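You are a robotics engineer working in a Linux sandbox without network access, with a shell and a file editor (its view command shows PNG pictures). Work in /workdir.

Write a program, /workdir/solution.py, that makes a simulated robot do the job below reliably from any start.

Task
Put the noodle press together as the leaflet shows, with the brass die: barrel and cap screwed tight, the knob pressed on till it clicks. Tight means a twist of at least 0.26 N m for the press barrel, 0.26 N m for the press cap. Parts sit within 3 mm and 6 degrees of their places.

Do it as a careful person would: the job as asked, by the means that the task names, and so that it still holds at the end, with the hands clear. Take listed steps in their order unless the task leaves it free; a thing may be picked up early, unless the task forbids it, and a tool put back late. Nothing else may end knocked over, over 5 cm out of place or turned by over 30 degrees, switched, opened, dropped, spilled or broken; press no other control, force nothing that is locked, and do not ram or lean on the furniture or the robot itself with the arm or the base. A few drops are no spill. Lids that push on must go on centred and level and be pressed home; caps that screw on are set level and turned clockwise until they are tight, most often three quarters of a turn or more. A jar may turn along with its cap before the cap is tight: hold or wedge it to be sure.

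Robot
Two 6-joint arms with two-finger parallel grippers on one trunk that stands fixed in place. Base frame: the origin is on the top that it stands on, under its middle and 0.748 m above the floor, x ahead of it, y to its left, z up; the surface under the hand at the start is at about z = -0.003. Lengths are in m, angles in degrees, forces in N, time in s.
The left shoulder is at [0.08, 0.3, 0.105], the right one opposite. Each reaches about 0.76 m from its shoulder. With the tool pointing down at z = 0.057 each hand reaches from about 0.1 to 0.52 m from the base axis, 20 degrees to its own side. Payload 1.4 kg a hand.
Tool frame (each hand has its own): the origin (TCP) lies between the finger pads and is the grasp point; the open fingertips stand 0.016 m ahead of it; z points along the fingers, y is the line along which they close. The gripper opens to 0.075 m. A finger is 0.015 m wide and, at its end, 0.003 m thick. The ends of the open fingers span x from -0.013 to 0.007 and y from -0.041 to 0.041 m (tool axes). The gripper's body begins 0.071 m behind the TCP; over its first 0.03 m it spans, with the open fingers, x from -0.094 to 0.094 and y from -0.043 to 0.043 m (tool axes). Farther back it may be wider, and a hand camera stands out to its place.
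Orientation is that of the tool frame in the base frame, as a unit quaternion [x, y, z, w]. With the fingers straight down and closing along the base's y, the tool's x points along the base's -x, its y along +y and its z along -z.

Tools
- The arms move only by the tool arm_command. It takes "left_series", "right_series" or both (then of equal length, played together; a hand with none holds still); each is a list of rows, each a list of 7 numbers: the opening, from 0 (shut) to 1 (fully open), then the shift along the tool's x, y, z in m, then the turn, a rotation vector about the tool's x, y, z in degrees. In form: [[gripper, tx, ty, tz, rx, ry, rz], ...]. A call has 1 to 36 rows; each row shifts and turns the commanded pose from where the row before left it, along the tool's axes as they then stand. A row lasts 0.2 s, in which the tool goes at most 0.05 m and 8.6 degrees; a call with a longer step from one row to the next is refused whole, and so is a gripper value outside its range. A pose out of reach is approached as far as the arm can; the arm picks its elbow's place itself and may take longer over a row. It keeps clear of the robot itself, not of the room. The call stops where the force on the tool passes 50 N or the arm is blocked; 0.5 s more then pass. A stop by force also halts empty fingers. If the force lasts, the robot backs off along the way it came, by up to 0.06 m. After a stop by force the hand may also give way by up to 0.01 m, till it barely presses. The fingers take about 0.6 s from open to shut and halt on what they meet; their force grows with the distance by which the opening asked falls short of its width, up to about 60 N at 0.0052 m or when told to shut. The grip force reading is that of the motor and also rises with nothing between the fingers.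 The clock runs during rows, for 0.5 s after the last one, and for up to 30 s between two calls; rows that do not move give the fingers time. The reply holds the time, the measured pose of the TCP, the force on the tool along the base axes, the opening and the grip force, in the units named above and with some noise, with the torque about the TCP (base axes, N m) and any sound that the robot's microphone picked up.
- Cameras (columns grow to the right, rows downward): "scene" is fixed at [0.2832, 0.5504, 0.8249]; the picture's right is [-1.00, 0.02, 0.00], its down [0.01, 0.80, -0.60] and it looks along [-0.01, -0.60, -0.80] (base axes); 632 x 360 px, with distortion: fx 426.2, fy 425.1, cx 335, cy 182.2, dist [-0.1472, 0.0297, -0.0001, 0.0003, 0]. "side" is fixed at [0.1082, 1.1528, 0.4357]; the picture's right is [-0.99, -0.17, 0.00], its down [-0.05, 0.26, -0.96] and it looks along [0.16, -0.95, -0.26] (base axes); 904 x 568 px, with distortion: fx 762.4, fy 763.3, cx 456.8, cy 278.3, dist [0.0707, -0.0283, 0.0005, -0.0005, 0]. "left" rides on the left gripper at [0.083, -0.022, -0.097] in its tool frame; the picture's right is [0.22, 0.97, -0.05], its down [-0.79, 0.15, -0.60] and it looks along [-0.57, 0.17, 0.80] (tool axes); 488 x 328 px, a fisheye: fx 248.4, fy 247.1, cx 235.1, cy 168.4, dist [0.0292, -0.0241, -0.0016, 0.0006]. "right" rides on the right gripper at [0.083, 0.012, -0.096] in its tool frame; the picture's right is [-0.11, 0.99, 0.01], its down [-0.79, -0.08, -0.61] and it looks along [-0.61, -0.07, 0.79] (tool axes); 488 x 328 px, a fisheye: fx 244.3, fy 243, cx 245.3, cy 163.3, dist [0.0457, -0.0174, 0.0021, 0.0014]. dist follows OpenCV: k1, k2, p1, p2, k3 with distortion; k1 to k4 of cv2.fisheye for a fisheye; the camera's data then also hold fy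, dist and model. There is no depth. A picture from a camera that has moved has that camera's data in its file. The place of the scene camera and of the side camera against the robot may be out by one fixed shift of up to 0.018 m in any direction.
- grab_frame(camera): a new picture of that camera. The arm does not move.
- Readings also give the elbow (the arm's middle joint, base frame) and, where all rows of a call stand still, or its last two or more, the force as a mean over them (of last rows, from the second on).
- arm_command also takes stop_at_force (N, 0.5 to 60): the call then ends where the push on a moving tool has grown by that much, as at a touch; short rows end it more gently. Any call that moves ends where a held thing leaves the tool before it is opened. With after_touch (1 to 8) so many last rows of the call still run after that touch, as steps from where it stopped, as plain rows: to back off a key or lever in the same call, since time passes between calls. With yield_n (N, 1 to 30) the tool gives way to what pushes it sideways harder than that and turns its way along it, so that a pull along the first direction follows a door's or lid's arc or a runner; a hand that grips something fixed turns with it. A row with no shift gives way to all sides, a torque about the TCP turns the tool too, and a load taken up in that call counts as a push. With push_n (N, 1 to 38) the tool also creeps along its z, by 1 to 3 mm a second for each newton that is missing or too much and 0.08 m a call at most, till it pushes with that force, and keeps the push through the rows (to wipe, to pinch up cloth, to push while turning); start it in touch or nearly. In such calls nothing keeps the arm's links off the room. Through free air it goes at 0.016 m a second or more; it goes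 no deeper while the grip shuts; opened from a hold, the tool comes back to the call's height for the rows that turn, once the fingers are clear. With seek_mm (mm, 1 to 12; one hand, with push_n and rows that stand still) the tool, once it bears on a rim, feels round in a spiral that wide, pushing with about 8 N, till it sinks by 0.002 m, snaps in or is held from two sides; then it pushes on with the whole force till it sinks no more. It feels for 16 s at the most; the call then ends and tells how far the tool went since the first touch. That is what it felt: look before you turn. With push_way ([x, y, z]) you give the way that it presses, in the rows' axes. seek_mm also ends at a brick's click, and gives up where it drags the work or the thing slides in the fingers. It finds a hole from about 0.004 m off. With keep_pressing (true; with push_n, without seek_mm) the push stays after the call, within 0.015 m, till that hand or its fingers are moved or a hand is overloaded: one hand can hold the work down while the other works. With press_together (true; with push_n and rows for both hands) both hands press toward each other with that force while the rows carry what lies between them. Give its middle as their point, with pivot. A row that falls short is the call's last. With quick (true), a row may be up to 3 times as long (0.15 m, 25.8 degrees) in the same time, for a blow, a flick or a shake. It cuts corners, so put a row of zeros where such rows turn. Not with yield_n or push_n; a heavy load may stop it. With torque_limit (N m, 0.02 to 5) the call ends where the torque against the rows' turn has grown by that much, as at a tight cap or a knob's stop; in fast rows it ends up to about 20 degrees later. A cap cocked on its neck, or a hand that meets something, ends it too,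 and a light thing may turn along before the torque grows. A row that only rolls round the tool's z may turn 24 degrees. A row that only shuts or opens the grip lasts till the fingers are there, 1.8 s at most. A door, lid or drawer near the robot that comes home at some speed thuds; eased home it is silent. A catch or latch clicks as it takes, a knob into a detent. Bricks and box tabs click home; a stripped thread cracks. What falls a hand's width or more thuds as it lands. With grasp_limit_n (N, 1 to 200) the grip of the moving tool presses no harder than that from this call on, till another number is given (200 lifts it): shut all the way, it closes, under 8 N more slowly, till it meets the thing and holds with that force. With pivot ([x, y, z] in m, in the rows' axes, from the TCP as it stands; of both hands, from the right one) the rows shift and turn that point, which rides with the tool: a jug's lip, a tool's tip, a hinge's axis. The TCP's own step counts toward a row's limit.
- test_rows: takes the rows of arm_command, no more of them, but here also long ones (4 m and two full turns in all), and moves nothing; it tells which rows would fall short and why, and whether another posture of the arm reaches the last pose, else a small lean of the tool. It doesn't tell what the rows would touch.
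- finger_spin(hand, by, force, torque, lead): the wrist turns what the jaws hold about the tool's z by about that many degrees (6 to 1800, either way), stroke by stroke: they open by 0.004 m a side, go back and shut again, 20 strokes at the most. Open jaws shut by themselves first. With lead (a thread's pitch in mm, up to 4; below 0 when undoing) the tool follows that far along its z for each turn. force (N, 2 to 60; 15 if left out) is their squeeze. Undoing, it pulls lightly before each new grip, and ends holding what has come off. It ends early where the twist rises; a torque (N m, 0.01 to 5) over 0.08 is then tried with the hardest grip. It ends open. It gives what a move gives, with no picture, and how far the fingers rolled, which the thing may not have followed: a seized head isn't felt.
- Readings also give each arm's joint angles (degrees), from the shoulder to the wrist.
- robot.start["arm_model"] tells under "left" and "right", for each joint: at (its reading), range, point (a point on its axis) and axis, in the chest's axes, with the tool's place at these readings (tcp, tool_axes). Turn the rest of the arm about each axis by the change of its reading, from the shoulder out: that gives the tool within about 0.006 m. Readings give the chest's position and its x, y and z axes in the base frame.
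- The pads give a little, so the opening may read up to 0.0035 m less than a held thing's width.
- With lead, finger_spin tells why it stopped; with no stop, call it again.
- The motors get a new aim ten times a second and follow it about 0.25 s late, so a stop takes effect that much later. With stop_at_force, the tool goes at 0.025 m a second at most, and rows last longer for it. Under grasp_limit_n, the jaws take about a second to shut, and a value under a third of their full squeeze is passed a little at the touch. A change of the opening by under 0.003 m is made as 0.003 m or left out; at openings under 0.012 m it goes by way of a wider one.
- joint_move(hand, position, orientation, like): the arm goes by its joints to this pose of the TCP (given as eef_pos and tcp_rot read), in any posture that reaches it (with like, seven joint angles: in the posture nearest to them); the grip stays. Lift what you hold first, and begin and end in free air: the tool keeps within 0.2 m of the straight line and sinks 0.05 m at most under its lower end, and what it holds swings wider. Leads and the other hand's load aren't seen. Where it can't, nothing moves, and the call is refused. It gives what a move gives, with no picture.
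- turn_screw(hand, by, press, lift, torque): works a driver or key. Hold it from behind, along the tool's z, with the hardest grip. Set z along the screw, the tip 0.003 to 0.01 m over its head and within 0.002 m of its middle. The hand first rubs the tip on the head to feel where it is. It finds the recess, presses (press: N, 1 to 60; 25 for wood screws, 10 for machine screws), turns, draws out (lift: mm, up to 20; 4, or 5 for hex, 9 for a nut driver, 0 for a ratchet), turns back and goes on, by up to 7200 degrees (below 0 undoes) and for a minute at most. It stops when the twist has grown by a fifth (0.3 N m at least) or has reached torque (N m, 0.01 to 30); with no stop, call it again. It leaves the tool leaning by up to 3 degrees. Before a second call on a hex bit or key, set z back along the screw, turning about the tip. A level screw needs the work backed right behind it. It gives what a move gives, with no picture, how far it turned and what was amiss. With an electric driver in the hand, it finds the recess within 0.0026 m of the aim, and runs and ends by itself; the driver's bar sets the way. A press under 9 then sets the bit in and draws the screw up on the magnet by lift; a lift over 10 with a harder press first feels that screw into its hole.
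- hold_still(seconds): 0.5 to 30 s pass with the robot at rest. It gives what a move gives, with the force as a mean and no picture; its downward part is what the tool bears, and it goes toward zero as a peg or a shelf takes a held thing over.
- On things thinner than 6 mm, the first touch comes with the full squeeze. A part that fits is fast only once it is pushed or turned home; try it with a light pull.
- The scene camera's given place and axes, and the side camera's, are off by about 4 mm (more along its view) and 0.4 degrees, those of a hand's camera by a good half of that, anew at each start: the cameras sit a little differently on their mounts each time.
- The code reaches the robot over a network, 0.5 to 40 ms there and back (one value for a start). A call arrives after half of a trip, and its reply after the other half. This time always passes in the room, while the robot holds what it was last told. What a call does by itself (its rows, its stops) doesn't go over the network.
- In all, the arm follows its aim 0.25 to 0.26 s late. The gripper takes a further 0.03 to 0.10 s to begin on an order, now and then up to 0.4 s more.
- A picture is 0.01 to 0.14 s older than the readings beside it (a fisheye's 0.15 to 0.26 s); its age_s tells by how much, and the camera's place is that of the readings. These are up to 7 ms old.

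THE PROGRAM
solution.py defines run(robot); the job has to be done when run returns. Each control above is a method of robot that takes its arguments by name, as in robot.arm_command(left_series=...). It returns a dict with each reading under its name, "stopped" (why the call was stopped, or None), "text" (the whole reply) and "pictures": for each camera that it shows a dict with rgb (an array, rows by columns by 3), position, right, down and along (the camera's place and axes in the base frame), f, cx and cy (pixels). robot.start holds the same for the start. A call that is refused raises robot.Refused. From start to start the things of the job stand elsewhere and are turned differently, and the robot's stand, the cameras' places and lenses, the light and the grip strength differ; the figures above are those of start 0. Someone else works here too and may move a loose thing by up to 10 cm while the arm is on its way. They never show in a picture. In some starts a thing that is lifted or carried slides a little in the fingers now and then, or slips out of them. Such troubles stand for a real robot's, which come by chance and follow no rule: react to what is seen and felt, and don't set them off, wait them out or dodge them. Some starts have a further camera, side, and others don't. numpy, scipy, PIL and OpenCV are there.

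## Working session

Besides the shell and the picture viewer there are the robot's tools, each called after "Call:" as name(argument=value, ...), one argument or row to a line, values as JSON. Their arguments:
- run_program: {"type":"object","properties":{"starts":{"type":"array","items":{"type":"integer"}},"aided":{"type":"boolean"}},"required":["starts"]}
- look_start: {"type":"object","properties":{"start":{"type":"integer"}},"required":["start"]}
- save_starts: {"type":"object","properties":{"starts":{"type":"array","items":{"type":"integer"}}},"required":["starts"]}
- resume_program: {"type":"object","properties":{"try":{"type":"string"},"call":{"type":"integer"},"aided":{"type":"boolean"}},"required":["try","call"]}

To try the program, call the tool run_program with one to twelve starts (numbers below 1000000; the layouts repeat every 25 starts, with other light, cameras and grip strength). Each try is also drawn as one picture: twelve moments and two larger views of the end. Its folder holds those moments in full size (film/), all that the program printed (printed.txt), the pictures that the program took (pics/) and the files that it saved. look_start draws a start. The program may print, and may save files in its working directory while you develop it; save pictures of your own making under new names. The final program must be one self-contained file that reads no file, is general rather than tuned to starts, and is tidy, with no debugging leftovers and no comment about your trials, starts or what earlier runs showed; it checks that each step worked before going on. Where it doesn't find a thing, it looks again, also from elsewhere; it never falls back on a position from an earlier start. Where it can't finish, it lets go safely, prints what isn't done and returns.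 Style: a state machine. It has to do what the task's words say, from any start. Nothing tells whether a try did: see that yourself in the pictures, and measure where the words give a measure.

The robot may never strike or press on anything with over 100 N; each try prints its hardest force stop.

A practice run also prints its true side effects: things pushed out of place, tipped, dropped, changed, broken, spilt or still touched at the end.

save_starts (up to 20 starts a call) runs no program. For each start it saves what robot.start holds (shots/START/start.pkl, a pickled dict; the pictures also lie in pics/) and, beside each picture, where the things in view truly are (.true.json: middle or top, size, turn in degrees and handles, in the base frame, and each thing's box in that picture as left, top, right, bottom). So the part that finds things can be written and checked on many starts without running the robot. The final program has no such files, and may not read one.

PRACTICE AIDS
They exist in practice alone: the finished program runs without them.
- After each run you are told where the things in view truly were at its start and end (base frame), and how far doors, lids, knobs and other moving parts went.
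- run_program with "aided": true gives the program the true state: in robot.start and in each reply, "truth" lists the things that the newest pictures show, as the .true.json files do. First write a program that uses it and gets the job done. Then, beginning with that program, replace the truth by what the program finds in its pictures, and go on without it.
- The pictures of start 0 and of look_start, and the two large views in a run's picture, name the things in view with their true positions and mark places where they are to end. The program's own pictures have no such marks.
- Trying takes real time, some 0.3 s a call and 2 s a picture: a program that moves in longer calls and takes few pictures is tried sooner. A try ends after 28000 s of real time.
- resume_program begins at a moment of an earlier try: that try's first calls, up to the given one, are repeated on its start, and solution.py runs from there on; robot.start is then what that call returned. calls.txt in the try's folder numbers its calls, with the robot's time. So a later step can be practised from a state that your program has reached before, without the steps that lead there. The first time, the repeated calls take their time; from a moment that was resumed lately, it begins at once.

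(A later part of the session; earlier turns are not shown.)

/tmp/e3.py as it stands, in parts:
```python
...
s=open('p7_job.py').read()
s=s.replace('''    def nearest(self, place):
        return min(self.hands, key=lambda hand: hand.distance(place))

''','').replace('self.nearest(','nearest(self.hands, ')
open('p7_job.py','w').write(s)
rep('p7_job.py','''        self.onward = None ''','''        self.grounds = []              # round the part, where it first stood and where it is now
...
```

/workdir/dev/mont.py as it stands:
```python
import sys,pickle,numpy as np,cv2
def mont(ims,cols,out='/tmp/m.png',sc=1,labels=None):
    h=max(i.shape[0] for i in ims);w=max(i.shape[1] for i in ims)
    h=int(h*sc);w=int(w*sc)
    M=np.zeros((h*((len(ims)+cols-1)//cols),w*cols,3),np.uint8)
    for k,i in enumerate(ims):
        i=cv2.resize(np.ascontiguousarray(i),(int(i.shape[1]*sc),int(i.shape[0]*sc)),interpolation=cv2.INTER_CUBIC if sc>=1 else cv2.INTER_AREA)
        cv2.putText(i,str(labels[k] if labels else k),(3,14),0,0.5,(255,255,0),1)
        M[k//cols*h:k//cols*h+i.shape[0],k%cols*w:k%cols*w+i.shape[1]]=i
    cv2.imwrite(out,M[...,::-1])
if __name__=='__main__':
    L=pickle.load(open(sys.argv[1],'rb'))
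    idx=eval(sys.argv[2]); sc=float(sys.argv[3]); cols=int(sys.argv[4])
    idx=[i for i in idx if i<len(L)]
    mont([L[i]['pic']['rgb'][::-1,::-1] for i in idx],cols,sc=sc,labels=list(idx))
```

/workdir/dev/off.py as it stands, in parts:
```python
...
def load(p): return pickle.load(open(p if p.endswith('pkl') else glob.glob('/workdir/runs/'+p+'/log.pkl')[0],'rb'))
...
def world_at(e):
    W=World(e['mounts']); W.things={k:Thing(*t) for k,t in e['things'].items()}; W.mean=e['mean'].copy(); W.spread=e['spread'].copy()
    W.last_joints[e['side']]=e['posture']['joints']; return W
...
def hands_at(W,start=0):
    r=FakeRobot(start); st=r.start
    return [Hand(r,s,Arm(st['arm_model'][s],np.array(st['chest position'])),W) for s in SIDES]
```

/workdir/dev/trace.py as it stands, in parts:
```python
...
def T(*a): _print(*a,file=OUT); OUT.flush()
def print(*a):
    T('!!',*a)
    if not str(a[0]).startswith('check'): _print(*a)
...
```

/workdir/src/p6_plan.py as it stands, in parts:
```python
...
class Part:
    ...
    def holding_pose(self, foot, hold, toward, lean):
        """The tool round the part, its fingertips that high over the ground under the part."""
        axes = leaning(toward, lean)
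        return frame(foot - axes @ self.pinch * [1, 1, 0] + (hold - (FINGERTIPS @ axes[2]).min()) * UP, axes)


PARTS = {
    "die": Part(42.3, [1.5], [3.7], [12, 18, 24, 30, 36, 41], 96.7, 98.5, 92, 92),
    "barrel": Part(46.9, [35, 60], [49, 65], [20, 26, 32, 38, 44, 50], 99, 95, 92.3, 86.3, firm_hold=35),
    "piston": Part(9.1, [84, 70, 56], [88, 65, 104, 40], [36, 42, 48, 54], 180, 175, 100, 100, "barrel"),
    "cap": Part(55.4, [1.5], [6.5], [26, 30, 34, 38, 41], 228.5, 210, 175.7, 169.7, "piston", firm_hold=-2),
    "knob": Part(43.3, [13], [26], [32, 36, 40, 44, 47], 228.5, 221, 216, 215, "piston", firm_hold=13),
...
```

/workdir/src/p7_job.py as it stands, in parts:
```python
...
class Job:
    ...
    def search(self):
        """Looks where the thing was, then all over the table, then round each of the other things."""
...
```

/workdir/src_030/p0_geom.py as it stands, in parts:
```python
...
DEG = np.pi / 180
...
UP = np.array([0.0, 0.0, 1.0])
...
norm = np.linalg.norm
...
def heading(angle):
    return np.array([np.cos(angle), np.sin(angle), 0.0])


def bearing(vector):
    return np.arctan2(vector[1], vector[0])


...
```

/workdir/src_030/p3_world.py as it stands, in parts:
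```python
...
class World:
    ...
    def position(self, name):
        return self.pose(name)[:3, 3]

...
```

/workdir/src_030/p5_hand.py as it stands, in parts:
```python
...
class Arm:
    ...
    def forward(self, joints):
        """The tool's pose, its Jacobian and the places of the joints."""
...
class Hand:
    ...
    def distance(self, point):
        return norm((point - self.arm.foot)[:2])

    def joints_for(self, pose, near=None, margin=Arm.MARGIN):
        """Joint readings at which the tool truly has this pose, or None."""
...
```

```bash
cd /workdir; ls dev; cat dev/log.py; sed -n 945,960p runs/031_start401/calls.txt | cut -c1-250; cat > dev/q.py <<'EOF'
from off import *
L=load('031_start401'); e=L[100]; W=world_at(e); H=hands_at(W,401); h=H[0]
print(h.arm.low/DEG,h.arm.high/DEG)
f=W.position('knob'); print(h.distance(f),H[1].distance(f))
for h in H:
 for lean in (24,28,32,36,40,44,50,56):
  for k in (0.1,0.3):
    p=PARTS['knob'].holding_pose(f,.013,h.bearing(f),lean*DEG); j=h.joints_for(p)
    if j is None: print(lean,None); continue
    J=h.arm.forward(j)[1]; b=J.T@np.r_[k*heading(h.bearing(f))-UP,0,0,0]/h.STIFFNESS
    room=np.where(b>0,h.arm.high-j,j-h.arm.low)-2*DEG
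    print(lean,k,j/DEG,b/DEG*10,'Fmax',1/max(np.abs(b)/np.clip(room,.1*DEG,h.MOST_BEND)))
EOF
cd dev; python3 q.py
```

```text
ba.py
ba2.pkl
ba2.py
drop0.py
drop1.py
drops.py
ed.py
em.py
err.py
ex1.py
ex2.py
ex3.py
ex4.py
ex5.py
ex_base.py
fing.py
fing2.py
kin.py
legs.py
log.py
mont.py
off.py
q.py
reach.py
shape_ba.py
show.py
stats.py
stiff.py
t1.py
t10.py
t11.py
t12.py
t13.py
t14.py
t15.py
t16.py
t17.py
t18.py
t19.py
t2.py
t20.py
t21.py
t22.py
t23.py
t24.py
t25.py
t3.py
t4.py
t5.py
t6.py
t7.py
t8.py
t9.py
trace.py
vis0.py
x1.py
zoom.py

# ---- development only
import pickle, time, copy
np.set_printoptions(suppress=True, precision=2, linewidth=170)
LOG = []
_View_init = View.__init__
def _vi(self, picture, *a):
    _View_init(self, picture, *a); self.picture = picture
View.__init__ = _vi
class Spy:
    def __init__(s, robot): s.robot = robot; s.start = robot.start; s.Refused = robot.Refused; s.truth = robot.start.get('truth'); s.n = 0
    def __getattr__(s, k):
        def f(**kw):
            r = getattr(s.robot, k)(**kw); s.n += 1
            if k == 'grab_frame': s.truth = r.get('truth')
            return r
        return f
_look = Hand.look
def _lk(self):
    v = _look(self)
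    LOG.append(dict(side=self.side, pic=v.picture, posture=dict(v.posture.__dict__), gap=v.gap, truth=self.robot.truth, call=self.robot.n,
                    things={k: (t.carrier, t.place) for k, t in self.world.things.items()}, mean=self.world.mean.copy(), spread=self.world.spread.copy(), mounts=self.world.mounts))
    return v
Hand.look = _lk
def dump():
    pickle.dump(LOG, open('log.pkl', 'wb'))
945 1106.3 s arm_command
946 1107.7 s arm_command
947 1109.0 s arm_command
948 1110.3 s arm_command
949 1111.6 s arm_command
950 1113.0 s arm_command
951 1114.3 s arm_command
952 1115.6 s arm_command
953 1116.9 s arm_command
954 1118.2 s arm_command
955 1119.8 s arm_command
956 1121.1 s arm_command
957 1122.4 s arm_command
958 1123.7 s arm_command
959 1125.6 s arm_command
960 1126.8 s arm_command
[-148.  -88.    2.  -88.    2. -118.] [173. 118. 175.  88. 178. 118.]
0.22245553131847118 0.7013215280196152
24 0.1 [-18.62 -15.56  89.85  82.93  90.74   1.21] [ 0.    0.31  0.43  1.36 -0.08  0.02] Fmax 22.49972765198428
24 0.3 [-18.62 -15.56  89.85  82.93  90.74   1.21] [ 0.    0.35  0.39 -0.91 -0.11  0.04] Fmax 273.23000302121636
28 0.1 [-18.61 -19.25  93.44  79.04  90.75   1.21] [ 0.    0.31  0.45  2.17 -0.08  0.01] Fmax 32.086595195585105
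28 0.3 [-18.61 -19.25  93.44  79.04  90.75   1.21] [ 0.    0.35  0.42 -0.07 -0.11  0.03] Fmax 598.2508087155787
32 0.1 [-18.6  -22.97  97.09  75.11  90.76   1.21] [ 0.    0.31  0.48  2.97 -0.08  0.01] Fmax 36.709407923608964
32 0.3 [-18.6  -22.97  97.09  75.11  90.76   1.21] [ 0.    0.35  0.45  0.78 -0.11  0.03] Fmax 139.51826491318496
36 0.1 [-18.59 -26.7  100.77  71.13  90.78   1.21] [ 0.    0.31  0.51  3.75 -0.08  0.01] Fmax 39.594533338534404
36 0.3 [-18.59 -26.7  100.77  71.13  90.78   1.21] [ 0.    0.35  0.48  1.63 -0.11  0.02] Fmax 91.15894403934412
40 0.1 [-18.58 -30.45 104.51  67.13  90.79   1.21] [ 0.    0.31  0.53  4.52 -0.08  0.  ] Fmax 41.71439516057641
40 0.3 [-18.58 -30.45 104.51  67.13  90.79   1.21] [ 0.    0.35  0.5   2.47 -0.11  0.02] Fmax 76.32206625027528
44 0.1 [-18.57 -34.21 108.28  63.1   90.81   1.21] [ 0.    0.31  0.56  5.27 -0.08 -0.  ] Fmax 43.45221214732423
44 0.3 [-18.57 -34.21 108.28  63.1   90.81   1.21] [ 0.    0.35  0.53  3.3  -0.11  0.02] Fmax 69.36246056168265
50 0.1 [-18.55 -39.87 114.01  57.02  90.83   1.21] [ 0.    0.31  0.6   6.34 -0.07 -0.01] Fmax 39.443613731915704
50 0.3 [-18.55 -39.87 114.01  57.02  90.83   1.21] [ 0.    0.35  0.57  4.51 -0.11  0.01] Fmax 55.412143170664265
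56 0.1 [-18.53 -45.55 119.8   50.89  90.86   1.2 ] [ 0.    0.31  0.63  7.34 -0.07 -0.01] Fmax 34.078785138556164
56 0.3 [-18.53 -45.55 119.8   50.89  90.86   1.2 ] [ 0.    0.35  0.61  5.67 -0.1   0.  ] Fmax 44.080901945722154
24 None
24 None
28 None
28 None
32 None
32 None
36 None
36 None
40 None
40 None
44 None
44 None
50 None
50 None
56 None
56 None
```

```bash
cd /workdir; grep -E "stroke|check|== SCREW" runs/031_start401/trace.txt | cut -c1-220 | awk '/== SCREW/{n=0} {n++; print}' | grep -B3 -E "check (barrel|cap)" | head -30; echo; grep -n "" runs/031_start206/trace.txt | sed -n "/== PLAN \['piston'\]/,/== SEARCH \['cap'\]/p" | grep -v -E "gomiss|settle" | cut -c1-190 | awk '/== CARRY \[.piston/{f=1} f' | head -100
```

```text
   check die [-0.5  0.  -1.  -0.  -0.1  0. ] ([0.278, 0.363], [0.089, 0.097], -168.0, 0) ([0.278, 0.363], [-0.005, 0.094], -136.0, 0)
   check barrel [-0.1  0.2 -0.7  0.5  0.2 -0. ] ([0.277, 0.363], [0.09, 0.185], 138.0, 0) ([0.277, 0.363], [-0.005, 0.094], -135.0, 0)
--
   stroke h 86.7 ([0.278, 0.365], [0.085, 0.18], -90.0, 0) 6 6 7 8 10 13 6 6 6 8 | F 12 14 12 9 14 9 10 9 11 10
   stroke h 86.0 ([0.279, 0.365], [0.084, 0.179], 152.0, 0) 6 6 9 7 4 9 19 17 26 29 | F 14 10 11 9 10 10 6 6 7 7
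   stroke h 85.4 ([0.279, 0.366], [0.083, 0.179], 59.0, 0) 28 27 43 69 69 | F 19 18 18 20 20
   check barrel [ 0.2 -0.1 -7.2  0.2  0.  -0. ] ([0.278, 0.366], [0.083, 0.178], 51.0, 0) ([0.278, 0.366], [-0.005, 0.094], -139.0, 0)
   check piston [-0.3 -0.4  0.6 -0.   0.2  0. ] ([0.279, 0.366], [0.097, 0.228], 44.0, 0) ([0.278, 0.366], [-0.005, 0.094], -139.0, 0)
   check cap [-0.  -0.1 -0.9  0.2  0.2  0. ] ([0.277, 0.365], [0.175, 0.196], -167.0, 0) ([0.277, 0.365], [-0.005, 0.094], -139.0, 0)
--
   stroke h 169.8 ([0.272, 0.37], [0.169, 0.19], -67.0, 0) 11 8 6 11 7 4 12 10 | F 8 9 10 10 6 8 9 8
   stroke h 169.2 ([0.27, 0.371], [0.169, 0.19], -165.0, 0) 10 9 9 7 9 25 24 | F 10 8 9 10 5 8 7
   stroke h 168.8 ([0.27, 0.371], [0.168, 0.189], 121.0, 0) 29 29 31 38 37 42 29 69 74 | F 18 17 18 17 18 18 18 18 18
   check cap [ 0.   0.1 -7.   0.1  0.2  0. ] ([0.267, 0.373], [0.168, 0.189], 101.0, 0) ([0.267, 0.373], [-0.005, 0.094], -149.0, 0)

218:== CARRY ['piston'] left call 498 t 623.5 
220:   pic65 piston 0.49/0.7/57 0.79/0.8/99 [-7.9  0.2 -8.2  0.2  4.8 -0. ] at [199.4 287.9 189. ] ([0.194, 0.292], [0.183, 0.309], -119.0, 4) 
221:   pic65 stand 0.81/0.2/101 0.81/0.2/102 [ 0.7 -1.2  0.3  0.  -0.  -0.3] at [294.2 284.3   2.7] ([0.293, 0.289], [-0.003, 0.09], -167.0, 0) 
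222:== INSERT ['piston'] left call 500 t 630.3 
224:   pic66 piston 0.87/0.8/114 0.86/0.8/114 [ 0.  -0.2 -0.  -0.1 -0.   0. ] at [295.5 283.5 179.2] ([0.296, 0.288], [0.173, 0.297], -119.0, 0) 
225:   pic66 stand 0.96/0.0/33 0.96/0.0/35 [ 0.3  0.3  0.1 -0.  -0.   0. ] at [294.5 284.6   2.9] ([0.293, 0.289], [-0.003, 0.09], -167.0, 0) 
226:        . [  0.1  -0.5 183.2   0.3  -0. ] [ 1.3 -0.6  1.8] [-0.03  0.08 -0.06] lag -0.7
227:        . [  0.1  -0.3 181.5   0.2  -0. ] [ 1.8 -1.2  1.1] [ 0.01  0.09 -0.02] lag -1.1
228:        . [  0.9   0.5 181.1   0.1   0. ] [ 1.  -2.   1.4] [ 0.02  0.13 -0.03] lag -0.2
229:        . [  0.5   0.5 180.4   0.3   0. ] [ 2.7 -1.8  3. ] [0.   0.09 0.01] lag 0.3
230:        . [ -1.3   0.7 177.4   0.3  -0. ] [ 2.  -0.3  1.5] [-0.04  0.1  -0.01] lag -1.3
231:        . [ -1.5  -0.7 176.9   0.1  -0.2] [0.5 0.3 2. ] [-0.02  0.07 -0.06] lag -0.5
232:        . [ -1.2   0.1 175.2   0.2  -0.2] [ 0.1 -0.2  1.7] [-0.01  0.15 -0.01] lag -0.9
233:        . [ -1.    0.2 172.7   0.4  -0.2] [0.9 0.9 1.4] [ 0.02  0.12 -0.02] lag -1.9
234:        . [ -1.1   0.2 171.9   0.5  -0.3] [1.2 0.4 2.3] [ 0.02  0.15 -0.05] lag -1.5
235:        . [ -1.1  -0.2 170.4   0.6  -0.3] [1.6 0.3 2. ] [-0.03  0.15 -0.02] lag -1.7
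236:        . [ -1.2  -0.5 168.7   0.7  -0.3] [0.4 1.1 2.1] [ 0.    0.17 -0.06] lag -2.0
237:        . [ -0.8   0.4 168.1   0.8  -0.3] [-0.5 -0.5  1.2] [-0.03  0.11  0.01] lag -1.4
238:        . [ -1.   -0.2 166.2   1.   -0.3] [-1.6  0.4  0.8] [-0.04  0.18  0.  ] lag -1.9
239:        . [ -1.   -0.3 163.5   1.2  -0.3] [-0.1  0.9  1.8] [-0.04  0.15 -0.02] lag -3.2
240:        . [ -0.9   0.2 161.8   1.3  -0.3] [-0.5  0.1  1.4] [-0.01  0.17 -0.03] lag -3.7
241:        . [ -0.7   0.3 160.2   1.4  -0.3] [-0.1 -0.1  1.7] [ 0.03  0.18 -0.02] lag -3.9
242:        . [ -1.    0.6 159.3   1.6  -0.3] [-0.3 -0.9  2.2] [-0.03  0.18 -0.01] lag -3.5
243:   lower False [ -1.    0.6 159.3   1.6  -0.3] miss [-1.7 -0.1  3.5 -0.3 -1.6 -0.1] [-0.3 -0.9  2.2]
244:        . [ -0.9   0.9 155.2   1.7  -0.3] [ 0.4 -1.2  2.6] [-0.01  0.2   0.01] lag -4.4
245:        . [ -1.1   0.2 152.8   1.7  -0.3] [ 0.7 -1.   2. ] [ 0.03  0.2  -0.01] lag -3.7
246:        . [ -0.6  -0.5 149.5   1.7  -0.4] [0.5 1.1 2.5] [-0.01  0.22 -0.06] lag -3.9
247:        . [ -0.8  -0.7 145.1   1.8  -0.5] [0.3 2.5 1.2] [-0.01  0.24 -0.03] lag -5.1
248:        . [ -0.9  -0.8 142.    1.8  -0.5] [0.7 1.7 2.4] [-0.01  0.2  -0.04] lag -5.0
249:        . [ -0.6   0.  140.    1.8  -0.5] [0.4 0.2 1.9] [ 0.04  0.23 -0.02] lag -3.9
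250:        . [ -0.5   0.  136.    2.   -0.6] [0.  0.5 2.6] [-0.01  0.27 -0.02] lag -4.8
251:        . [ -0.3  -0.1 133.6   2.1  -0.6] [0.4 0.  2.1] [0.01 0.25 0.  ] lag -4.1
252:        . [ -0.2   0.4 131.2   1.9  -0.4] [-0.1 -0.6  2.2] [0.02 0.23 0.  ] lag -3.4
253:        . [ -0.1   0.2 127.4   1.9  -0.5] [ 0.9 -0.7  2. ] [ 0.02  0.23 -0.03] lag -4.0
254:        . [  0.3   0.3 124.    1.9  -0.5] [0.4 0.7 1.7] [ 0.03  0.24 -0.02] lag -4.3
255:        . [  0.1  -0.1 119.9   1.7  -0.5] [1.1 0.2 1.9] [-0.01  0.24 -0.02] lag -5.2
256:        . [  0.2  -0.4 118.2   1.6  -0.5] [-0.2  0.2  1.3] [ 0.02  0.26 -0.04] lag -3.8
257:        . [  0.1   0.1 115.    1.6  -0.5] [ 0.1 -0.2  1.9] [0.   0.17 0.02] lag -3.8
258:        . [ -0.    0.  111.5   1.6  -0.5] [0.3 0.  0.7] [ 0.05  0.22 -0.03] lag -4.2
259:        . [  0.4   0.9 107.1   1.7  -0.5] [ 0.8 -1.9  1.7] [0.02 0.17 0.  ] lag -5.4
260:        . [  0.3   1.1 104.6   1.7  -0.5] [-0.3 -0.2  1.5] [ 0.03  0.22 -0.01] lag -4.8
261:        . [  0.1  -0.2 101.9   1.8  -0.5] [0.9 0.7 1.6] [ 0.03  0.22 -0.02] lag -4.4
262:        . [  0.4   0.5 100.5   1.5  -0.4] [-1.1 -0.4  4.6] [0.   0.3  0.02] lag -2.8
263:        . [  7.5  -0.1 100.8   0.2  -0.4] [-2.6  0.   3.5] [ 0.03  0.21 -0.01] lag 0.5
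264:        . [ 13.1  -1.6 100.8  -0.8  -0.3] [-0.4  1.6  7.6] [ 0.03  0.22 -0.02] lag 3.4
265:        . [ 18.4  -1.2 100.6  -1.9  -0.2] [-0.7  0.6  7.6] [0.02 0.18 0.04] lag 6.2
266:   lower True [ 18.4  -1.2 100.6  -1.9  -0.2] miss [-14.1   1.5  -6.2  -0.2   1.9  -0.1] [-0.7  0.6  7.6]
267:== RELEASE ['piston'] left call 545 t 667.4 
268:== CHECK ['piston'] left call 550 t 674.9 
269:   pic67 stand 0.71/0.2/88 0.75/0.2/88 [-0.8  0.6 -0.1 -0.  -0.   0. ] at [293.7 285.2   2.8] ([0.293, 0.289], [-0.003, 0.09], -167.0, 0) 
270:   pic67 piston 0.34/0.4/19 0.73/0.4/43 [ 0.9  0.7  0.2  5.1  7.8 -0. ] at [294.6 286.2  98.8] ([0.304, 0.285], [0.09, 0.22], -118.0, 11) 
272:   pic68 stand 0.72/0.4/83 0.72/0.4/83 [-0.4  1.3 -0.  -0.  -0.   1.2] at [294.1 285.9   2.9] ([0.293, 0.289], [-0.003, 0.09], -167.0, 0) 
273:   pic68 piston 0.26/0.3/12 0.80/0.4/36 [0.3 0.6 2.9 4.2 8.9 0. ] at [294.6 286.1  98.8] ([0.304, 0.285], [0.09, 0.22], -118.0, 11) 
275:   pic69 stand 0.81/0.5/95 0.81/0.5/95 [ 0.1 -0.9 -0.   0.  -0.   0.5] at [294.6 283.7   2.8] ([0.293, 0.289], [-0.003, 0.09], -167.0, 0) 
276:   pic69 piston 0.71/0.4/32 0.76/0.4/33 [ 0.1 -0.   0.1  0.   0.1 -0. ] at [295.  284.1  99.8] ([0.304, 0.285], [0.09, 0.22], -118.0, 11) 
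277:   check piston [ 0.6  0.1  2.  -0.1  0.8 -0. ] ([0.304, 0.285], [0.09, 0.22], -118.0, 11) ([0.293, 0.289], [-0.003, 0.09], -167.0, 0)
278:== PLAN ['cap'] left call 556 t 682.9 
280:   pic70 cap 0.77/1.0/74 0.77/1.0/74 [-0.8  0.5 -0.  -0.   0.  -0. ] at [178.5 106.2   6.8] ([0.181, 0.106], [0.001, 0.02], -89.0, 0) 
281:   pic70 knob 0.90/1.0/50 0.89/1.0/50 [-0.5  0.1 -0.  -0.  -0.  -0. ] at [247.1  80.2   6.5] ([0.25, 0.082], [0.001, 0.037], 154.0, 0) 
282:== TAKE ['cap'] left call 558 t 686.8 left hold 2 swing -30 lean 26 cost 4.1 r 0.23
284:   pic71 cap 0.78/1.0/96 0.79/1.0/98 [ 0.9 -0.2 -0.8 -0.  -0.   0. ] at [180.1 105.4   6. ] ([0.181, 0.106], [0.001, 0.02], -89.0, 0) 
285:   pic72 cap 0.83/1.0/103 0.84/1.0/105 [-0.2 -0.2  0.2  0.  -0.  -0. ] at [179.8 105.2   6.2] ([0.181, 0.106], [0.001, 0.02], -89.0, 0) 
287:   pic73 cap 0.80/1.0/102 0.79/1.0/101 [ 0.2  0.1 -0.1 -0.   0.   0. ] at [180.  105.3   6.1] ([0.181, 0.106], [0.001, 0.02], -89.0, 0) 
288:   lower False [-120.7 -187.6    3.9   -0.     0. ] miss [-0.1  0.4 -0.5 -0.  -0.1 -0.5] [-0.4  0.7  2.2]
289:   gap 52.5 size 0.952
290:   pic74 cap 0.88/0.8/110 0.88/0.8/111 [-0.2 -1.2  0.3 -0.5  0.1 -0.2] at [180.8 103.   29.3] ([0.183, 0.104], [0.025, 0.044], -89.0, 0) 
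291:== CARRY ['cap'] left call 581 t 709.6 
293:   pic75 cap 0.40/0.8/12 0.92/0.8/111 [ 0.3 -0.1 -4.1  0.4  5.  -0.1] at [231.7 288.8 239.4] ([0.23, 0.291], [0.234, 0.257], -3.0, 3) 
294:   pic75 stand 0.77/0.5/90 0.76/0.5/90 [-0.4  1.7  0.3 -0.  -0.  -0.2] at [294.6 285.5   2.7] ([0.293, 0.289], [-0.003, 0.09], -167.0, 0) 
295:   pic76 cap 0.90/0.8/107 0.90/0.8/107 [ 0.1 -0.1 -0.1 -0.2 -0.2  0. ] at [292.1 289.  233.5] ([0.291, 0.293], [0.23, 0.25], -22.0, 0) 
296:   pic76 stand 0.71/0.4/83 0.71/0.4/84 [-0.7 -0.2  0.1 -0.  -0.  -0. ] at [293.9 285.3   2.8] ([0.293, 0.289], [-0.003, 0.09], -167.0, 0) 
297:   pic77 cap 0.85/0.8/101 0.87/0.8/102 [-0.1 -0.   0.  -0.   0.2  0. ] at [295.9 286.3 235.9] ([0.295, 0.29], [0.232, 0.252], 19.0, 0) 
298:   pic77 stand 0.78/0.3/89 0.77/0.3/91 [-0.5 -0.2 -0.2  0.  -0.  -0.1] at [293.3 285.2   2.6] ([0.293, 0.289], [-0.003, 0.09], -167.0, 0) 
299:== INSERT ['cap'] left call 587 t 723.6 
301:   pic78 cap 0.95/0.8/114 0.95/0.8/114 [-0.1 -0.   0.  -0.   0.1 -0. ] at [294.8 286.5 224.7] ([0.294, 0.291], [0.222, 0.241], -2.0, 0) 
302:   pic78 stand 0.72/0.4/87 0.73/0.4/89 [-0.2  0.1 -0.  -0.  -0.  -0.2] at [293.2 285.3   2.6] ([0.293, 0.289], [-0.003, 0.09], -167.0, 0) 
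303:        . [  1.1   1.8 232.9   0.1  -0. ] [ 2.1 -1.4  1.7] [0.03 0.05 0.09] lag -0.4
304:        . [  1.8   1.3 230.8   0.1   0. ] [1.2 0.3 2.1] [0.   0.1  0.02] lag -1.1
305:        . [  2.6   0.7 229.    0.1  -0. ] [2.3 1.3 2.3] [0.01 0.05 0.02] lag -1.5
306:        . [  2.5   1.2 228.9   0.1   0. ] [ 2.7 -0.2  2. ] [0.06 0.08 0.03] lag -0.3
307:        . [  2.    2.5 227.2   0.1  -0. ] [ 1.4 -1.9  2. ] [0.04 0.04 0.08] lag -0.6
308:        . [  2.2   2.4 227.   -0.    0.1] [ 2.  -2.   2.5] [0.04 0.07 0.07] lag 0.5
309:        . [  2.6   1.4 224.8  -0.    0. ] [ 2.1 -0.9  2.7] [0.01 0.04 0.04] lag -0.3
310:        . [  2.7   1.4 224.5  -0.    0. ] [2.2 1.  2. ] [0.02 0.09 0.03] lag 0.7
311:        . [  1.7   1.4 221.7   0.1   0. ] [2.8 0.  2.1] [0.02 0.07 0.  ] lag -0.6
312:        . [  1.7   1.4 221.4  -0.    0. ] [2.2 0.2 1.9] [0.   0.06 0.02] lag 0.4
313:        . [  2.    1.3 220.9   0.1   0. ] [1.3 0.  2.2] [-0.04  0.11  0.04] lag 1.2
314:        . [  1.7   1.7 218.9   0.1   0. ] [2.7 0.  2.5] [0.01 0.08 0.  ] lag 0.5
315:        . [  2.1   2.5 217.7  -0.2   0.1] [ 2.2 -0.1  3.1] [0.02 0.09 0.06] lag 0.6
316:        . [  4.    2.2 217.4  -0.5   0.2] [ 2.1 -1.3  2.5] [0.   0.03 0.05] lag 1.6
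317:        . [  3.6   1.6 217.3  -0.6   0.2] [ 2.7 -0.1  2.6] [0.01 0.06 0.03] lag 2.8
318:        . [  3.6   0.9 217.1  -1.1   0.2] [1.7 0.6 3.7] [0.01 0.02 0.  ] lag 3.8
319:   lower True [  3.6   0.9 217.1  -1.1   0.2] miss [ -1.3   0.5 -18.    0.2   1.1   0.3] [1.7 0.6 3.7]
321:   pic79 cap 0.94/0.8/115 0.94/0.8/115 [-0.2 -0.   0.1 -0.   0.3  0. ] at [292.8 287.5 226.4] ([0.292, 0.291], [0.223, 0.243], -3.0, 0) 
322:   pic79 stand 0.73/0.4/91 0.73/0.4/91 [ 0.4  0.5  0.  -0.  -0.  -0.1] at [293.6 285.8   2.6] ([0.293, 0.289], [-0.003, 0.09], -167.0, 0) 
323:        . [ -1.3   1.5 233.3   0.    0.1] [ 1.3 -0.5  2.2] [0.   0.08 0.01] lag 0.4
324:        . [  0.3   1.5 232.   -0.1   0.1] [ 1.7 -0.2  1.3] [0.   0.07 0.01] lag 0.4
325:        . [  0.8   1.3 230.3  -0.    0.1] [1.9 0.5 2. ] [ 0.    0.1  -0.04] lag 0.0
326:        . [  0.1   0.9 228.8  -0.1   0.1] [ 2.  -0.1  1.9] [0.   0.06 0.01] lag -0.2
327:        . [  0.7   1.7 227.9  -0.1   0.1] [ 1.3 -1.4  3. ] [0.   0.06 0.02] lag 0.3
```

```bash
cd /workdir; grep -v -E "gomiss" runs/031_start419/trace.txt | sed -n "/== SEARCH/,\$p" | cut -c1-175 | head -135
```

```text
== SEARCH ['die'] left call 38 t 78.5 
   find die True 3 last pic 19 (array([651.8, 490.6,   2.7]), 0) ([0.636, 0.502, 0.001], 0)
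== PLAN ['die'] left call 44 t 87.3 
   pic20 die 0.89/0.9/57 0.89/0.9/59 [-1.3  0.  -0.2  0.  -0.  -0. ] at [650.5 490.6   2.5] ([0.636, 0.502], [-0.003, 0.005], 37.0, 0) 
   pic20 barrel 0.90/0.8/97 0.90/0.8/98 [ 0.2  0.6  0.2  0.  -0.   0. ] at [677.6 404.8   2.7] ([0.666, 0.419], [-0.003, 0.089], 170.0, 0) 
== TAKE ['die'] left call 46 t 96.1 left hold 2 swing -30 lean 41 cost 13.0 r 0.62
   pic21 die 0.95/1.0/89 0.95/1.0/91 [-1.2 -0.5  1.3  0.   0.  -0. ] at [648.4 489.3   4. ] ([0.636, 0.502], [-0.003, 0.005], 37.0, 0) 
   pic22 die 0.89/1.0/101 0.88/1.0/101 [-1.  -0.4  0.3  0.  -0.  -0. ] at [647.4 488.9   4.3] ([0.636, 0.502], [-0.003, 0.005], 37.0, 0) 
   settle [ 3.4  2.3  3.6  0.3 -0.9  0.7] [ 3.4  2.3  3.6  0.3 -0.9  0.7]
   pic23 die 0.88/1.0/95 0.85/1.0/97 [-1.2 -0.4 -0.2 -0.  -0.  -0. ] at [646.2 488.5   4.1] ([0.636, 0.502], [-0.003, 0.005], 37.0, 0) 
   lower False [178.3 302.2   4.   -0.   -0. ] miss [-0.6 -0.3 -2.8 -0.1  0.4 -0.4] [3.2 0.5 0.1]
   gap 41.7 size 0.980
   pic24 die 0.92/0.7/92 0.91/0.8/95 [ 1.8 -1.   1.9  0.   0.1 -0.1] at [651.1 488.4  29.9] ([0.639, 0.502], [0.019, 0.028], 37.0, 1) 
== CARRY ['die'] left call 69 t 118.7 
   pic25 die 0.90/0.7/92 0.94/0.8/97 [ 0.1 -0.1 -0.2 -0.2 -0.4  0.1] at [402.5 210.2 117.5] ([0.399, 0.219], [0.112, 0.12], 35.0, 0) 
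   pic25 stand 0.84/0.9/110 0.85/0.9/110 [-0.3 -0.5 -0.1  0.   0.  -0.1] at [470.6 191.5   0.4] ([0.471, 0.202], [-0.007, 0.088], -117.0, 0) 
   pic26 die 0.94/0.7/97 0.94/0.8/103 [ 0.1 -0.2 -0.1 -0.1 -0.1  0. ] at [474.9 192.2 115.2] ([0.472, 0.202], [0.11, 0.118], 1.0, 1) 
   pic26 stand 0.77/0.6/84 0.77/0.6/89 [ 1.2  0.3 -2.   0.   0.   0.1] at [471.7 191.7  -1.6] ([0.471, 0.202], [-0.007, 0.088], -117.0, 0) 
   pic27 die 0.94/0.8/95 0.94/0.8/97 [ 0.   0.  -0.   0.1 -0.1 -0. ] at [474.7 190.1 114.2] ([0.472, 0.201], [0.111, 0.119], 69.0, 0) 
   pic27 stand 0.83/0.6/101 0.83/0.6/103 [ 0.5 -0.7 -1.2  0.   0.   0. ] at [472.2 191.   -2.8] ([0.471, 0.202], [-0.007, 0.088], -117.0, 0) 
== INSERT ['die'] left call 75 t 134.2 
   settle [ 0.1 -2.1 -3.1 -0.4  0.1 -1.1] [ 3.  -1.5  0.4 -0.1 -0.9 -0.4]
   pic28 die 0.93/0.8/94 0.92/0.8/96 [ 0.1 -0.1 -0.  -0.   0.   0. ] at [472.5 191.5  97.6] ([0.468, 0.202], [0.096, 0.104], 35.0, 1) 
   pic28 stand 0.76/0.7/92 0.76/0.7/93 [ 0.1  0.2  0.  -0.   0.   0. ] at [472.2 191.2  -2.7] ([0.471, 0.202], [-0.007, 0.088], -117.0, 0) 
        . [  1.2  -0.1 102.8  -0.4  -0.2] [-0.3 -0.4  2.4] [0.05 0.03 0.05] lag 0.7
        . [-0.8 -0.3 99.3 -0.1 -0.3] [ 2.6 -1.1  0.6] [0.02 0.09 0.07] lag -1.3
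        . [-0.4 -0.2 98.8 -0.2 -0.3] [-1.6  0.1  1.7] [0.03 0.06 0.07] lag -0.5
        . [ 0.3 -0.1 98.4 -0.4 -0.2] [-0.1  0.2  1.4] [0.02 0.1  0.08] lag 0.2
        . [ 0.3  1.1 96.8 -0.3 -0.3] [ 0.3 -0.7  2.3] [0.07 0.07 0.05] lag -0.1
        . [ 0.4  0.8 95.7 -0.4 -0.2] [-0.3 -0.2  1.9] [0.04 0.07 0.07] lag 0.1
        . [ 1.  -0.1 95.  -0.5 -0.2] [-0.3  0.4  2.3] [0.03 0.05 0.06] lag 0.7
        . [ 4.1 -1.2 95.2 -1.3  0. ] [-0.8 -0.4 -0.2] [-0.02  0.02  0.06] lag 2.0
        . [ 4.2 -0.7 95.  -1.3  0. ] [-0.3  0.6  2.3] [ 0.03 -0.03  0.06] lag 3.1
        . [ 5.1 -1.9 95.  -1.8  0.2] [ 2.5 -0.6  4.3] [-0.02  0.07  0.03] lag 4.2
   lower True [ 5.1 -1.9 95.  -1.8  0.2] miss [-4.5  1.8 -8.   0.2  1.8 -0. ] [ 2.5 -0.6  4.3]
== RELEASE ['die'] left call 92 t 151.8 
== CHECK ['die'] left call 97 t 158.9 
   pic29 stand 0.79/0.7/97 0.79/0.7/98 [-0.7  0.3 -0.1  0.  -0.  -0.1] at [471.5 191.5  -2.7] ([0.471, 0.202], [-0.007, 0.088], -117.0, 0) 
   pic29 die 0.61/0.7/42 0.92/0.7/71 [ 2.3 -0.9  2.4 -4.8 -7.7 -0. ] at [473.8 190.2  88.8] ([0.474, 0.201], [0.081, 0.098], 35.0, 9) 
   pic30 stand 0.83/0.9/103 0.83/0.9/104 [-1.1 -1.3  0.5  0.   0.  -0.1] at [471.1 189.9  -2.2] ([0.471, 0.202], [-0.007, 0.088], -117.0, 0) 
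   pic30 die 0.55/0.8/39 0.85/0.9/68 [-0.1 -3.9  3.7 -2.3 -6.5  0. ] at [470.8 186.7  91.6] ([0.474, 0.201], [0.081, 0.098], 35.0, 9) 
   pic31 stand 0.77/0.8/96 0.77/0.8/95 [-0.1  0.5  0.7  0.   0.   0.1] at [472.  191.7  -2. ] ([0.471, 0.202], [-0.007, 0.088], -117.0, 0) 
   pic31 die 0.55/0.7/41 0.83/1.0/69 [ -3.2   2.3   5.6  -5.7 -13.7  -0. ] at [469.1 194.1  93.2] ([0.474, 0.201], [0.081, 0.098], 35.0, 9) 
!! CHECK: the die sits askew and is put on anew
   check die [  2.5   2.7   5.3 -13.1   5.9   0. ] ([0.474, 0.201], [0.081, 0.098], 35.0, 9) ([0.471, 0.202], [-0.007, 0.088], -117.0, 0)
== PLAN ['die'] left call 102 t 165.5 
   pic32 stand 0.84/0.8/104 0.85/0.8/104 [-0.3 -0.7 -0.1  0.   0.  -0.1] at [471.6 191.1  -2. ] ([0.471, 0.202], [-0.007, 0.088], -117.0, 0) 
== TAKE ['die'] left call 104 t 168.4 left hold 2 swing 0 lean 12 cost 2.4 r 0.42
   pic33 stand 0.85/0.8/101 0.84/0.8/102 [ 0.4 -0.1 -0.2  0.   0.  -0.2] at [472.  191.   -2.3] ([0.471, 0.202], [-0.007, 0.088], -117.0, 0) 
   pic34 stand 0.85/0.8/103 0.85/0.8/103 [ 0.2 -0.3  0.1  0.   0.  -0.1] at [472.2 190.7  -2.2] ([0.471, 0.202], [-0.007, 0.088], -117.0, 0) 
   settle [ 1.8  2.1  1.8  0.1 -0.1  1.1] [ 1.8  1.   2.2  0.1 -1.   0.7]
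   pic35 stand 0.78/0.7/91 0.79/0.7/92 [ 0.3 -0.3  0.4  0.   0.  -0.1] at [472.6 190.4  -1.9] ([0.471, 0.202], [-0.007, 0.088], -117.0, 0) 
   lower False [ -1.3   0.8  95.2 -13.6   6.2] miss [-0.8  0.1 -1.2 -0.1  0.1 -0.2] [ 5.5 -1.   2.2]
   gap 0.0 size 0.978
!! TAKE: the fingers have missed the die
== CHECK ['die'] left call 129 t 197.2 
   pic36 stand 0.86/0.8/101 0.86/0.8/102 [-0.   0.3  0.1  0.   0.  -0. ] at [472.5 190.6  -1.8] ([0.471, 0.202], [-0.007, 0.088], -117.0, 0) 
   pic36 die 0.69/0.7/51 0.75/0.9/69 [-2.2 -0.   2.5 -1.5 -0.8 -0.1] at [469.  191.3  94. ] ([0.475, 0.201], [0.08, 0.1], 38.0, 12) 
   pic37 stand 0.84/0.9/103 0.84/0.9/104 [ 0.4 -0.4  0.6  0.   0.  -0. ] at [472.9 190.   -1.3] ([0.471, 0.202], [-0.007, 0.088], -117.0, 0) 
   pic37 die 0.61/0.8/41 0.84/0.9/68 [ 0.9 -3.7  2.2  4.1  5.   0.2] at [473.  187.   93.8] ([0.475, 0.201], [0.08, 0.1], 38.0, 12) 
   pic38 stand 0.79/0.8/97 0.80/0.8/100 [0.3 0.2 0.3 0.  0.  0.1] at [472.8 190.6  -1.6] ([0.471, 0.202], [-0.007, 0.088], -117.0, 0) 
   pic38 die 0.68/0.7/46 0.79/0.9/66 [-1.4  2.4  3.1  4.4 -3.6  0.7] at [470.3 193.7  94.8] ([0.475, 0.201], [0.08, 0.1], 38.0, 12) 
!! CHECK: the die sits askew and is put on anew
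   check die [  3.2   2.5   6.4 -17.4   2.3  -0. ] ([0.475, 0.201], [0.08, 0.1], 38.0, 12) ([0.471, 0.202], [-0.007, 0.088], -117.0, 0)
== PLAN ['die'] left call 134 t 203.4 
   pic39 stand 0.81/0.9/103 0.81/0.9/103 [-0.2 -0.8  0.2 -0.  -0.  -0.1] at [472.6 189.9  -1.4] ([0.471, 0.202], [-0.007, 0.088], -117.0, 0) 
== TAKE ['die'] left call 136 t 207.9 left hold 2 swing -30 lean 12 cost 3.6 r 0.43
   pic40 stand 0.83/0.8/104 0.83/0.8/105 [ 0.2  0.6  0.2  0.  -0.   0.1] at [472.8 190.5  -1.2] ([0.471, 0.202], [-0.007, 0.088], -117.0, 0) 
   pic41 stand 0.82/0.8/99 0.82/0.8/102 [-0.3 -0.5 -0.1 -0.   0.  -0.1] at [472.6 190.   -1.3] ([0.471, 0.202], [-0.007, 0.088], -117.0, 0) 
   settle [ 0.5 -1.1 -0.2 -0.   0.1 -0.2] [ 2.1  0.6  2.   0.  -0.9  0.4]
   pic42 stand 0.79/0.7/95 0.79/0.7/95 [-0.2 -0.1 -0.2  0.  -0.   0. ] at [472.4 189.9  -1.5] ([0.471, 0.202], [-0.007, 0.088], -117.0, 0) 
   lower False [ -0.4   1.7  96.4 -18.2   3.1] miss [-0.2 -0.5 -0.8  0.1  0.1 -0.4] [ 6.2 -1.   2.3]
   gap 0.0 size 0.979
!! TAKE: the fingers have missed the die
== CHECK ['die'] left call 161 t 238.5 
   pic43 stand 0.77/0.8/89 0.78/0.8/98 [ 1.2  2.7  0.1  0.   0.  -0.1] at [473.6 192.6  -1.5] ([0.472, 0.204], [-0.007, 0.088], -117.0, 0) 
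   pic43 die 0.44/0.8/37 0.82/0.8/63 [ 3.3  1.4 -2.8  4.9  0.8  0.8] at [476.5 195.7  90. ] ([0.476, 0.206], [0.08, 0.099], 35.0, 14) 
   pic44 stand 0.88/0.9/107 0.88/0.9/109 [-0.1  0.7 -0.5  0.  -0.   0. ] at [472.3 190.6  -2. ] ([0.472, 0.204], [-0.007, 0.088], -117.0, 0) 
   pic44 die 0.82/0.8/57 0.81/1.0/68 [ 1.9 -0.5 -0.5  7.2  8.2  0.9] at [474.1 191.5  91.5] ([0.476, 0.206], [0.08, 0.099], 35.0, 14) 
   pic45 stand 0.79/0.8/93 0.79/0.8/100 [ 0.3  0.6  0.4  0.  -0.   0. ] at [472.7 190.5  -1.1] ([0.472, 0.204], [-0.007, 0.088], -117.0, 0) 
   pic45 die 0.64/0.8/45 0.82/0.9/68 [ 4.   1.2 -1.9  8.3  7.   1.2] at [476.2 193.4  91.4] ([0.476, 0.206], [0.08, 0.099], 35.0, 14) 
!! CHECK: the die sits askew and is put on anew
   check die [  2.8  -3.7   2.5 -11.7  -4.9  -0. ] ([0.476, 0.206], [0.08, 0.099], 35.0, 14) ([0.472, 0.204], [-0.007, 0.088], -117.0, 0)
== PLAN ['die'] left call 166 t 245.5 
   pic46 stand 0.88/0.9/110 0.88/0.9/110 [-0.3  0.7 -0.1  0.  -0.  -0.3] at [472.4 191.2  -1.2] ([0.472, 0.204], [-0.007, 0.088], -117.0, 0) 
== TAKE ['die'] left call 168 t 249.1 left hold 2 swing 30 lean 12 cost 4.2 r 0.43
   pic47 stand 0.87/0.9/111 0.87/0.9/111 [ 0.1  0.2 -0.2  0.  -0.   0.1] at [472.5 191.4  -1.4] ([0.472, 0.204], [-0.007, 0.088], -117.0, 0) 
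   pic48 stand 0.89/0.9/106 0.89/0.9/111 [ 0.3  0.2 -0.3  0.  -0.   0. ] at [472.8 191.6  -1.7] ([0.472, 0.204], [-0.007, 0.088], -117.0, 0) 
   settle [-0.5 -1.6  1.1 -0.3  0.  -1. ] [ 1.5 -1.   3.1 -0.3 -0.8 -0.5]
   pic49 stand 0.85/0.7/106 0.85/0.7/106 [ 0.4 -0.  -0.1 -0.  -0.  -0.1] at [473.3 191.6  -1.8] ([0.472, 0.204], [-0.007, 0.088], -117.0, 0) 
   lower False [  4.6   2.   93.4 -12.2  -5.3] miss [ 0.1 -0.4 -1.1 -0.2  0.3  0. ] [ 7.6 -2.4  2.1]
   gap 41.4 size 0.980
   pic50 die 0.75/0.8/86 0.74/0.8/80 0.57/1.0/47 0.33/0.7/28 [ 1.2  0.4  0.6  0.7 -2.3  0.1] at [481.9 191.8 118.3] ([0.48, 0.205], [0.107, 0.131], 41.0, 18) 
== CARRY ['die'] left call 190 t 271.5 
   pic51 die 0.80/0.8/85 0.81/0.8/87 [ 0.  -0.  -0.1 -0.2 -0.4 -0. ] at [410.5 209.2 118. ] ([0.408, 0.22], [0.11, 0.127], 10.0, 10) 
   pic51 stand 0.90/0.7/117 0.90/0.7/118 [-0.1 -0.2  0.1 -0.   0.  -0. ] at [473.2 191.4  -1.7] ([0.472, 0.204], [-0.007, 0.088], -117.0, 0) 
== INSERT ['die'] left call 192 t 275.4 
!! INSERT: the left hand cannot reach its goal
== SET_DOWN ['die'] left call 192 t 275.4 
   leave [0.65 0.49 0.  ] swing -30 lean 41 cost 13.0
   pic52 die 0.91/0.8/87 0.93/0.8/92 [ 0.7 -0.3 -0.   0.  -0.4  0.1] at [655.8 485.4  70.4] ([0.639, 0.505], [0.044, 0.092], 22.0, 52) 
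!! SET_DOWN: the left hand cannot reach its goal
== SET_DOWN ['die'] left call 195 t 287.6 
   leave [0.65 0.49 0.  ] swing -30 lean 41 cost 13.0
!! SET_DOWN: the left hand cannot reach its goal
== SET_DOWN ['die'] left call 195 t 287.6 
   leave [0.65 0.49 0.  ] swing -30 lean 41 cost 13.0
!! SET_DOWN: the left hand cannot reach its goal
== SET_DOWN ['die'] left call 195 t 287.6 
   leave [0.65 0.49 0.  ] swing -30 lean 41 cost 13.0
!! SET_DOWN: the left hand cannot reach its goal
== SET_DOWN ['die'] left call 195 t 287.6 
   leave [0.65 0.49 0.  ] swing -30 lean 41 cost 13.0
!! SET_DOWN: the left hand cannot reach its goal
== SET_DOWN ['die'] left call 195 t 287.6 
   leave [0.65 0.49 0.  ] swing -30 lean 41 cost 13.0
!! SET_DOWN: the left hand cannot reach its goal
== SET_DOWN ['die'] left call 195 t 287.6 
   leave [0.65 0.49 0.  ] swing -30 lean 41 cost 13.0
!! SET_DOWN: the left hand cannot reach its goal
== SET_DOWN ['die'] left call 195 t 287.6 
   leave [0.65 0.49 0.  ] swing -30 lean 41 cost 13.0
!! SET_DOWN: the left hand cannot reach its goal
== SET_DOWN ['die'] left call 195 t 287.6 
   leave [0.65 0.49 0.  ] swing -30 lean 41 cost 13.0
!! SET_DOWN: the left hand cannot reach its goal
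== SET_DOWN ['die'] left call 195 t 287.6 
   leave [0.65 0.49 0.  ] swing -30 lean 41 cost 13.0
!! SET_DOWN: the left hand cannot reach its goal
== SET_DOWN ['die'] left call 195 t 287.6 
   leave [0.65 0.49 0.  ] swing -30 lean 41 cost 13.0
!! SET_DOWN: the left hand cannot reach its goal
== SET_DOWN ['die'] left call 195 t 287.6 
   leave [0.65 0.49 0.  ] swing -30 lean 41 cost 13.0
!! SET_DOWN: the left hand cannot reach its goal
```

```bash
cd /workdir; grep -c "askew" runs/0[123]*/printed.txt | grep -v ":0"; grep -h "askew" runs/0[123]*/printed.txt | sort | uniq -c; cat > dev/al.py <<'EOF'
import glob,re,sys,numpy as np
rows={}
for f in [r for p in sys.argv[1:] for r in sorted(glob.glob('/workdir/runs/'+p+'/trace.txt'))]:
    t=open(f).read()
    for n in ('die','barrel','piston','cap','knob'):
        m=re.search(r"== INSERT \['%s'\] (\w+)(.*?)\n(==|!!)"%n,t,re.S)
        if not m: continue
        lean=re.findall(r"== TAKE \['%s'\].*lean (\S+)"%n,t[:m.start()])[-1]
        def g(k):
            q=re.search(r"pic\d+ %s .* at \[(.*?)\] \(\[(.*?)\], \[(.*?),"%k,m[2])
            return q and (np.array(q[1].split(),float),np.r_[eval(q[2]),float(q[3])]*1e3)
        a,b=g(n),g('stand')
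        if not a or not b: continue
        e=(a[1]-b[1])-(a[0]-b[0]); h=b[1][:2]-[60,300 if m[1]=='left' else -300]; h/=np.linalg.norm(h)
        lo=re.findall(r"lower (\w+) \[(.*?)\]",m[2])[-1]; p=np.array(lo[1].split(),float)
        rows.setdefault(n,[]).append((int(lean),e[:2]@h,h[0]*e[1]-h[1]*e[0],e[2],p[:2]@h,p[2]))
np.set_printoptions(suppress=True,precision=1,linewidth=200)
for n,r in rows.items():
    r=np.array(r)
    for l in np.unique(r[:,0]): s=r[r[:,0]==l][:,1:]; print(n,l,len(s),'mean',s.mean(0),'sd',s.std(0),'max',np.abs(s).max(0))
EOF
python3 dev/al.py '020_*' '023_*' '026_*' '031_*'
```

```text
runs/031_start419/printed.txt:3
      3 CHECK: the die sits askew and is put on anew
die 12.0 30 mean [-0.5  0.7  1.2  0.1 93.3] sd [0.5 0.8 0.6 0.4 1.5] max [ 1.7  2.3  2.7  1.  95.4]
die 18.0 2 mean [ 0.2 -1.   0.8  0.4 92.8] sd [0.7 0.2 0.5 0.3 2.2] max [ 0.9  1.2  1.3  0.7 95. ]
die 24.0 5 mean [-1.4 -0.1  0.9  0.2 94.3] sd [0.5 1.  1.  0.4 1.2] max [ 2.   1.7  1.9  0.6 95.8]
die 30.0 1 mean [-1.  -0.1  1.   0.3 93.7] sd [0. 0. 0. 0. 0.] max [ 1.   0.1  1.   0.3 93.7]
die 41.0 1 mean [-3.1 -1.1  2.7  5.4 95. ] sd [0. 0. 0. 0. 0.] max [ 3.1  1.1  2.7  5.4 95. ]
barrel 20.0 32 mean [ 0.7  0.6  0.5 -0.3 91.2] sd [0.3 0.7 0.5 0.7 1.2] max [ 1.6  2.3  1.4  2.5 94.6]
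barrel 26.0 2 mean [ 1.  -0.6  0.1 -0.3 91.8] sd [0.1 0.3 0.6 0.3 0.4] max [ 1.1  0.8  0.8  0.6 92.2]
barrel 32.0 2 mean [-0.8  0.4  0.2  0.5 91.2] sd [0.  0.1 0.1 0.4 0. ] max [ 0.8  0.5  0.4  0.9 91.2]
barrel 44.0 2 mean [-0.7  0.2  0.7 -0.1 90.8] sd [0.7 0.6 0.  0.4 0.1] max [ 1.4  0.8  0.7  0.5 90.9]
piston 36.0 19 mean [ 0.9 -0.2 -0.5  3.1 98.9] sd [0.7 0.6 0.7 4.2 1.5] max [  2.8   1.4   1.6  18.4 104.1]
piston 42.0 5 mean [ 1.5 -0.2 -0.8  2.4 98.9] sd [1.3 0.5 1.  3.5 0.4] max [ 3.6  1.   2.6  9.1 99.2]
piston 48.0 6 mean [ 1.8  0.3 -1.2  1.2 99.3] sd [1.1 0.7 0.7 1.2 0.6] max [  3.8   1.5   2.    2.7 100.3]
piston 54.0 6 mean [ 2.   0.1 -1.7  2.1 99.4] sd [0.7 0.6 1.  1.2 0.6] max [ 2.9  1.   3.2  4.5 99.9]
cap 26.0 7 mean [ -0.5  -0.    0.3   1.  179.9] sd [ 0.6  0.6  1.3  1.7 15. ] max [  1.2   1.3   2.9   5.1 216.6]
cap 30.0 21 mean [ -1.   -0.3   0.8   0.6 174.1] sd [0.5 0.6 0.6 0.5 0.5] max [  2.    1.8   2.5   1.3 175. ]
cap 34.0 7 mean [ -1.   -0.4   0.8   0.6 174.3] sd [0.5 0.6 0.8 0.6 0.5] max [  1.7   1.5   1.9   1.5 175. ]
cap 38.0 1 mean [ -1.9   0.3   0.5   0.6 173.3] sd [0. 0. 0. 0. 0.] max [  1.9   0.3   0.5   0.6 173.3]
cap 41.0 1 mean [ -1.2   0.5  -0.2   1.2 174.2] sd [0. 0. 0. 0. 0.] max [  1.2   0.5   0.2   1.2 174.2]
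knob 32.0 24 mean [ -0.2   0.    1.1   1.4 214.7] sd [0.5 0.6 0.8 0.4 0.5] max [  1.1   1.9   3.1   2.3 215.4]
knob 36.0 8 mean [ -0.2  -0.2   0.8   1.2 214.8] sd [0.5 0.8 0.6 0.4 0.5] max [  1.    1.3   1.8   1.8 215.4]
knob 44.0 1 mean [ -1.4   0.1   1.1  -0.5 220.4] sd [0. 0. 0. 0. 0.] max [  1.4   0.1   1.1   0.5 220.4]
knob 47.0 2 mean [ -1.1   0.6  -0.9   4.  227.9] sd [ 1.   0.6  1.   2.4 12.5] max [  2.1   1.2   1.8   6.4 240.4]
```

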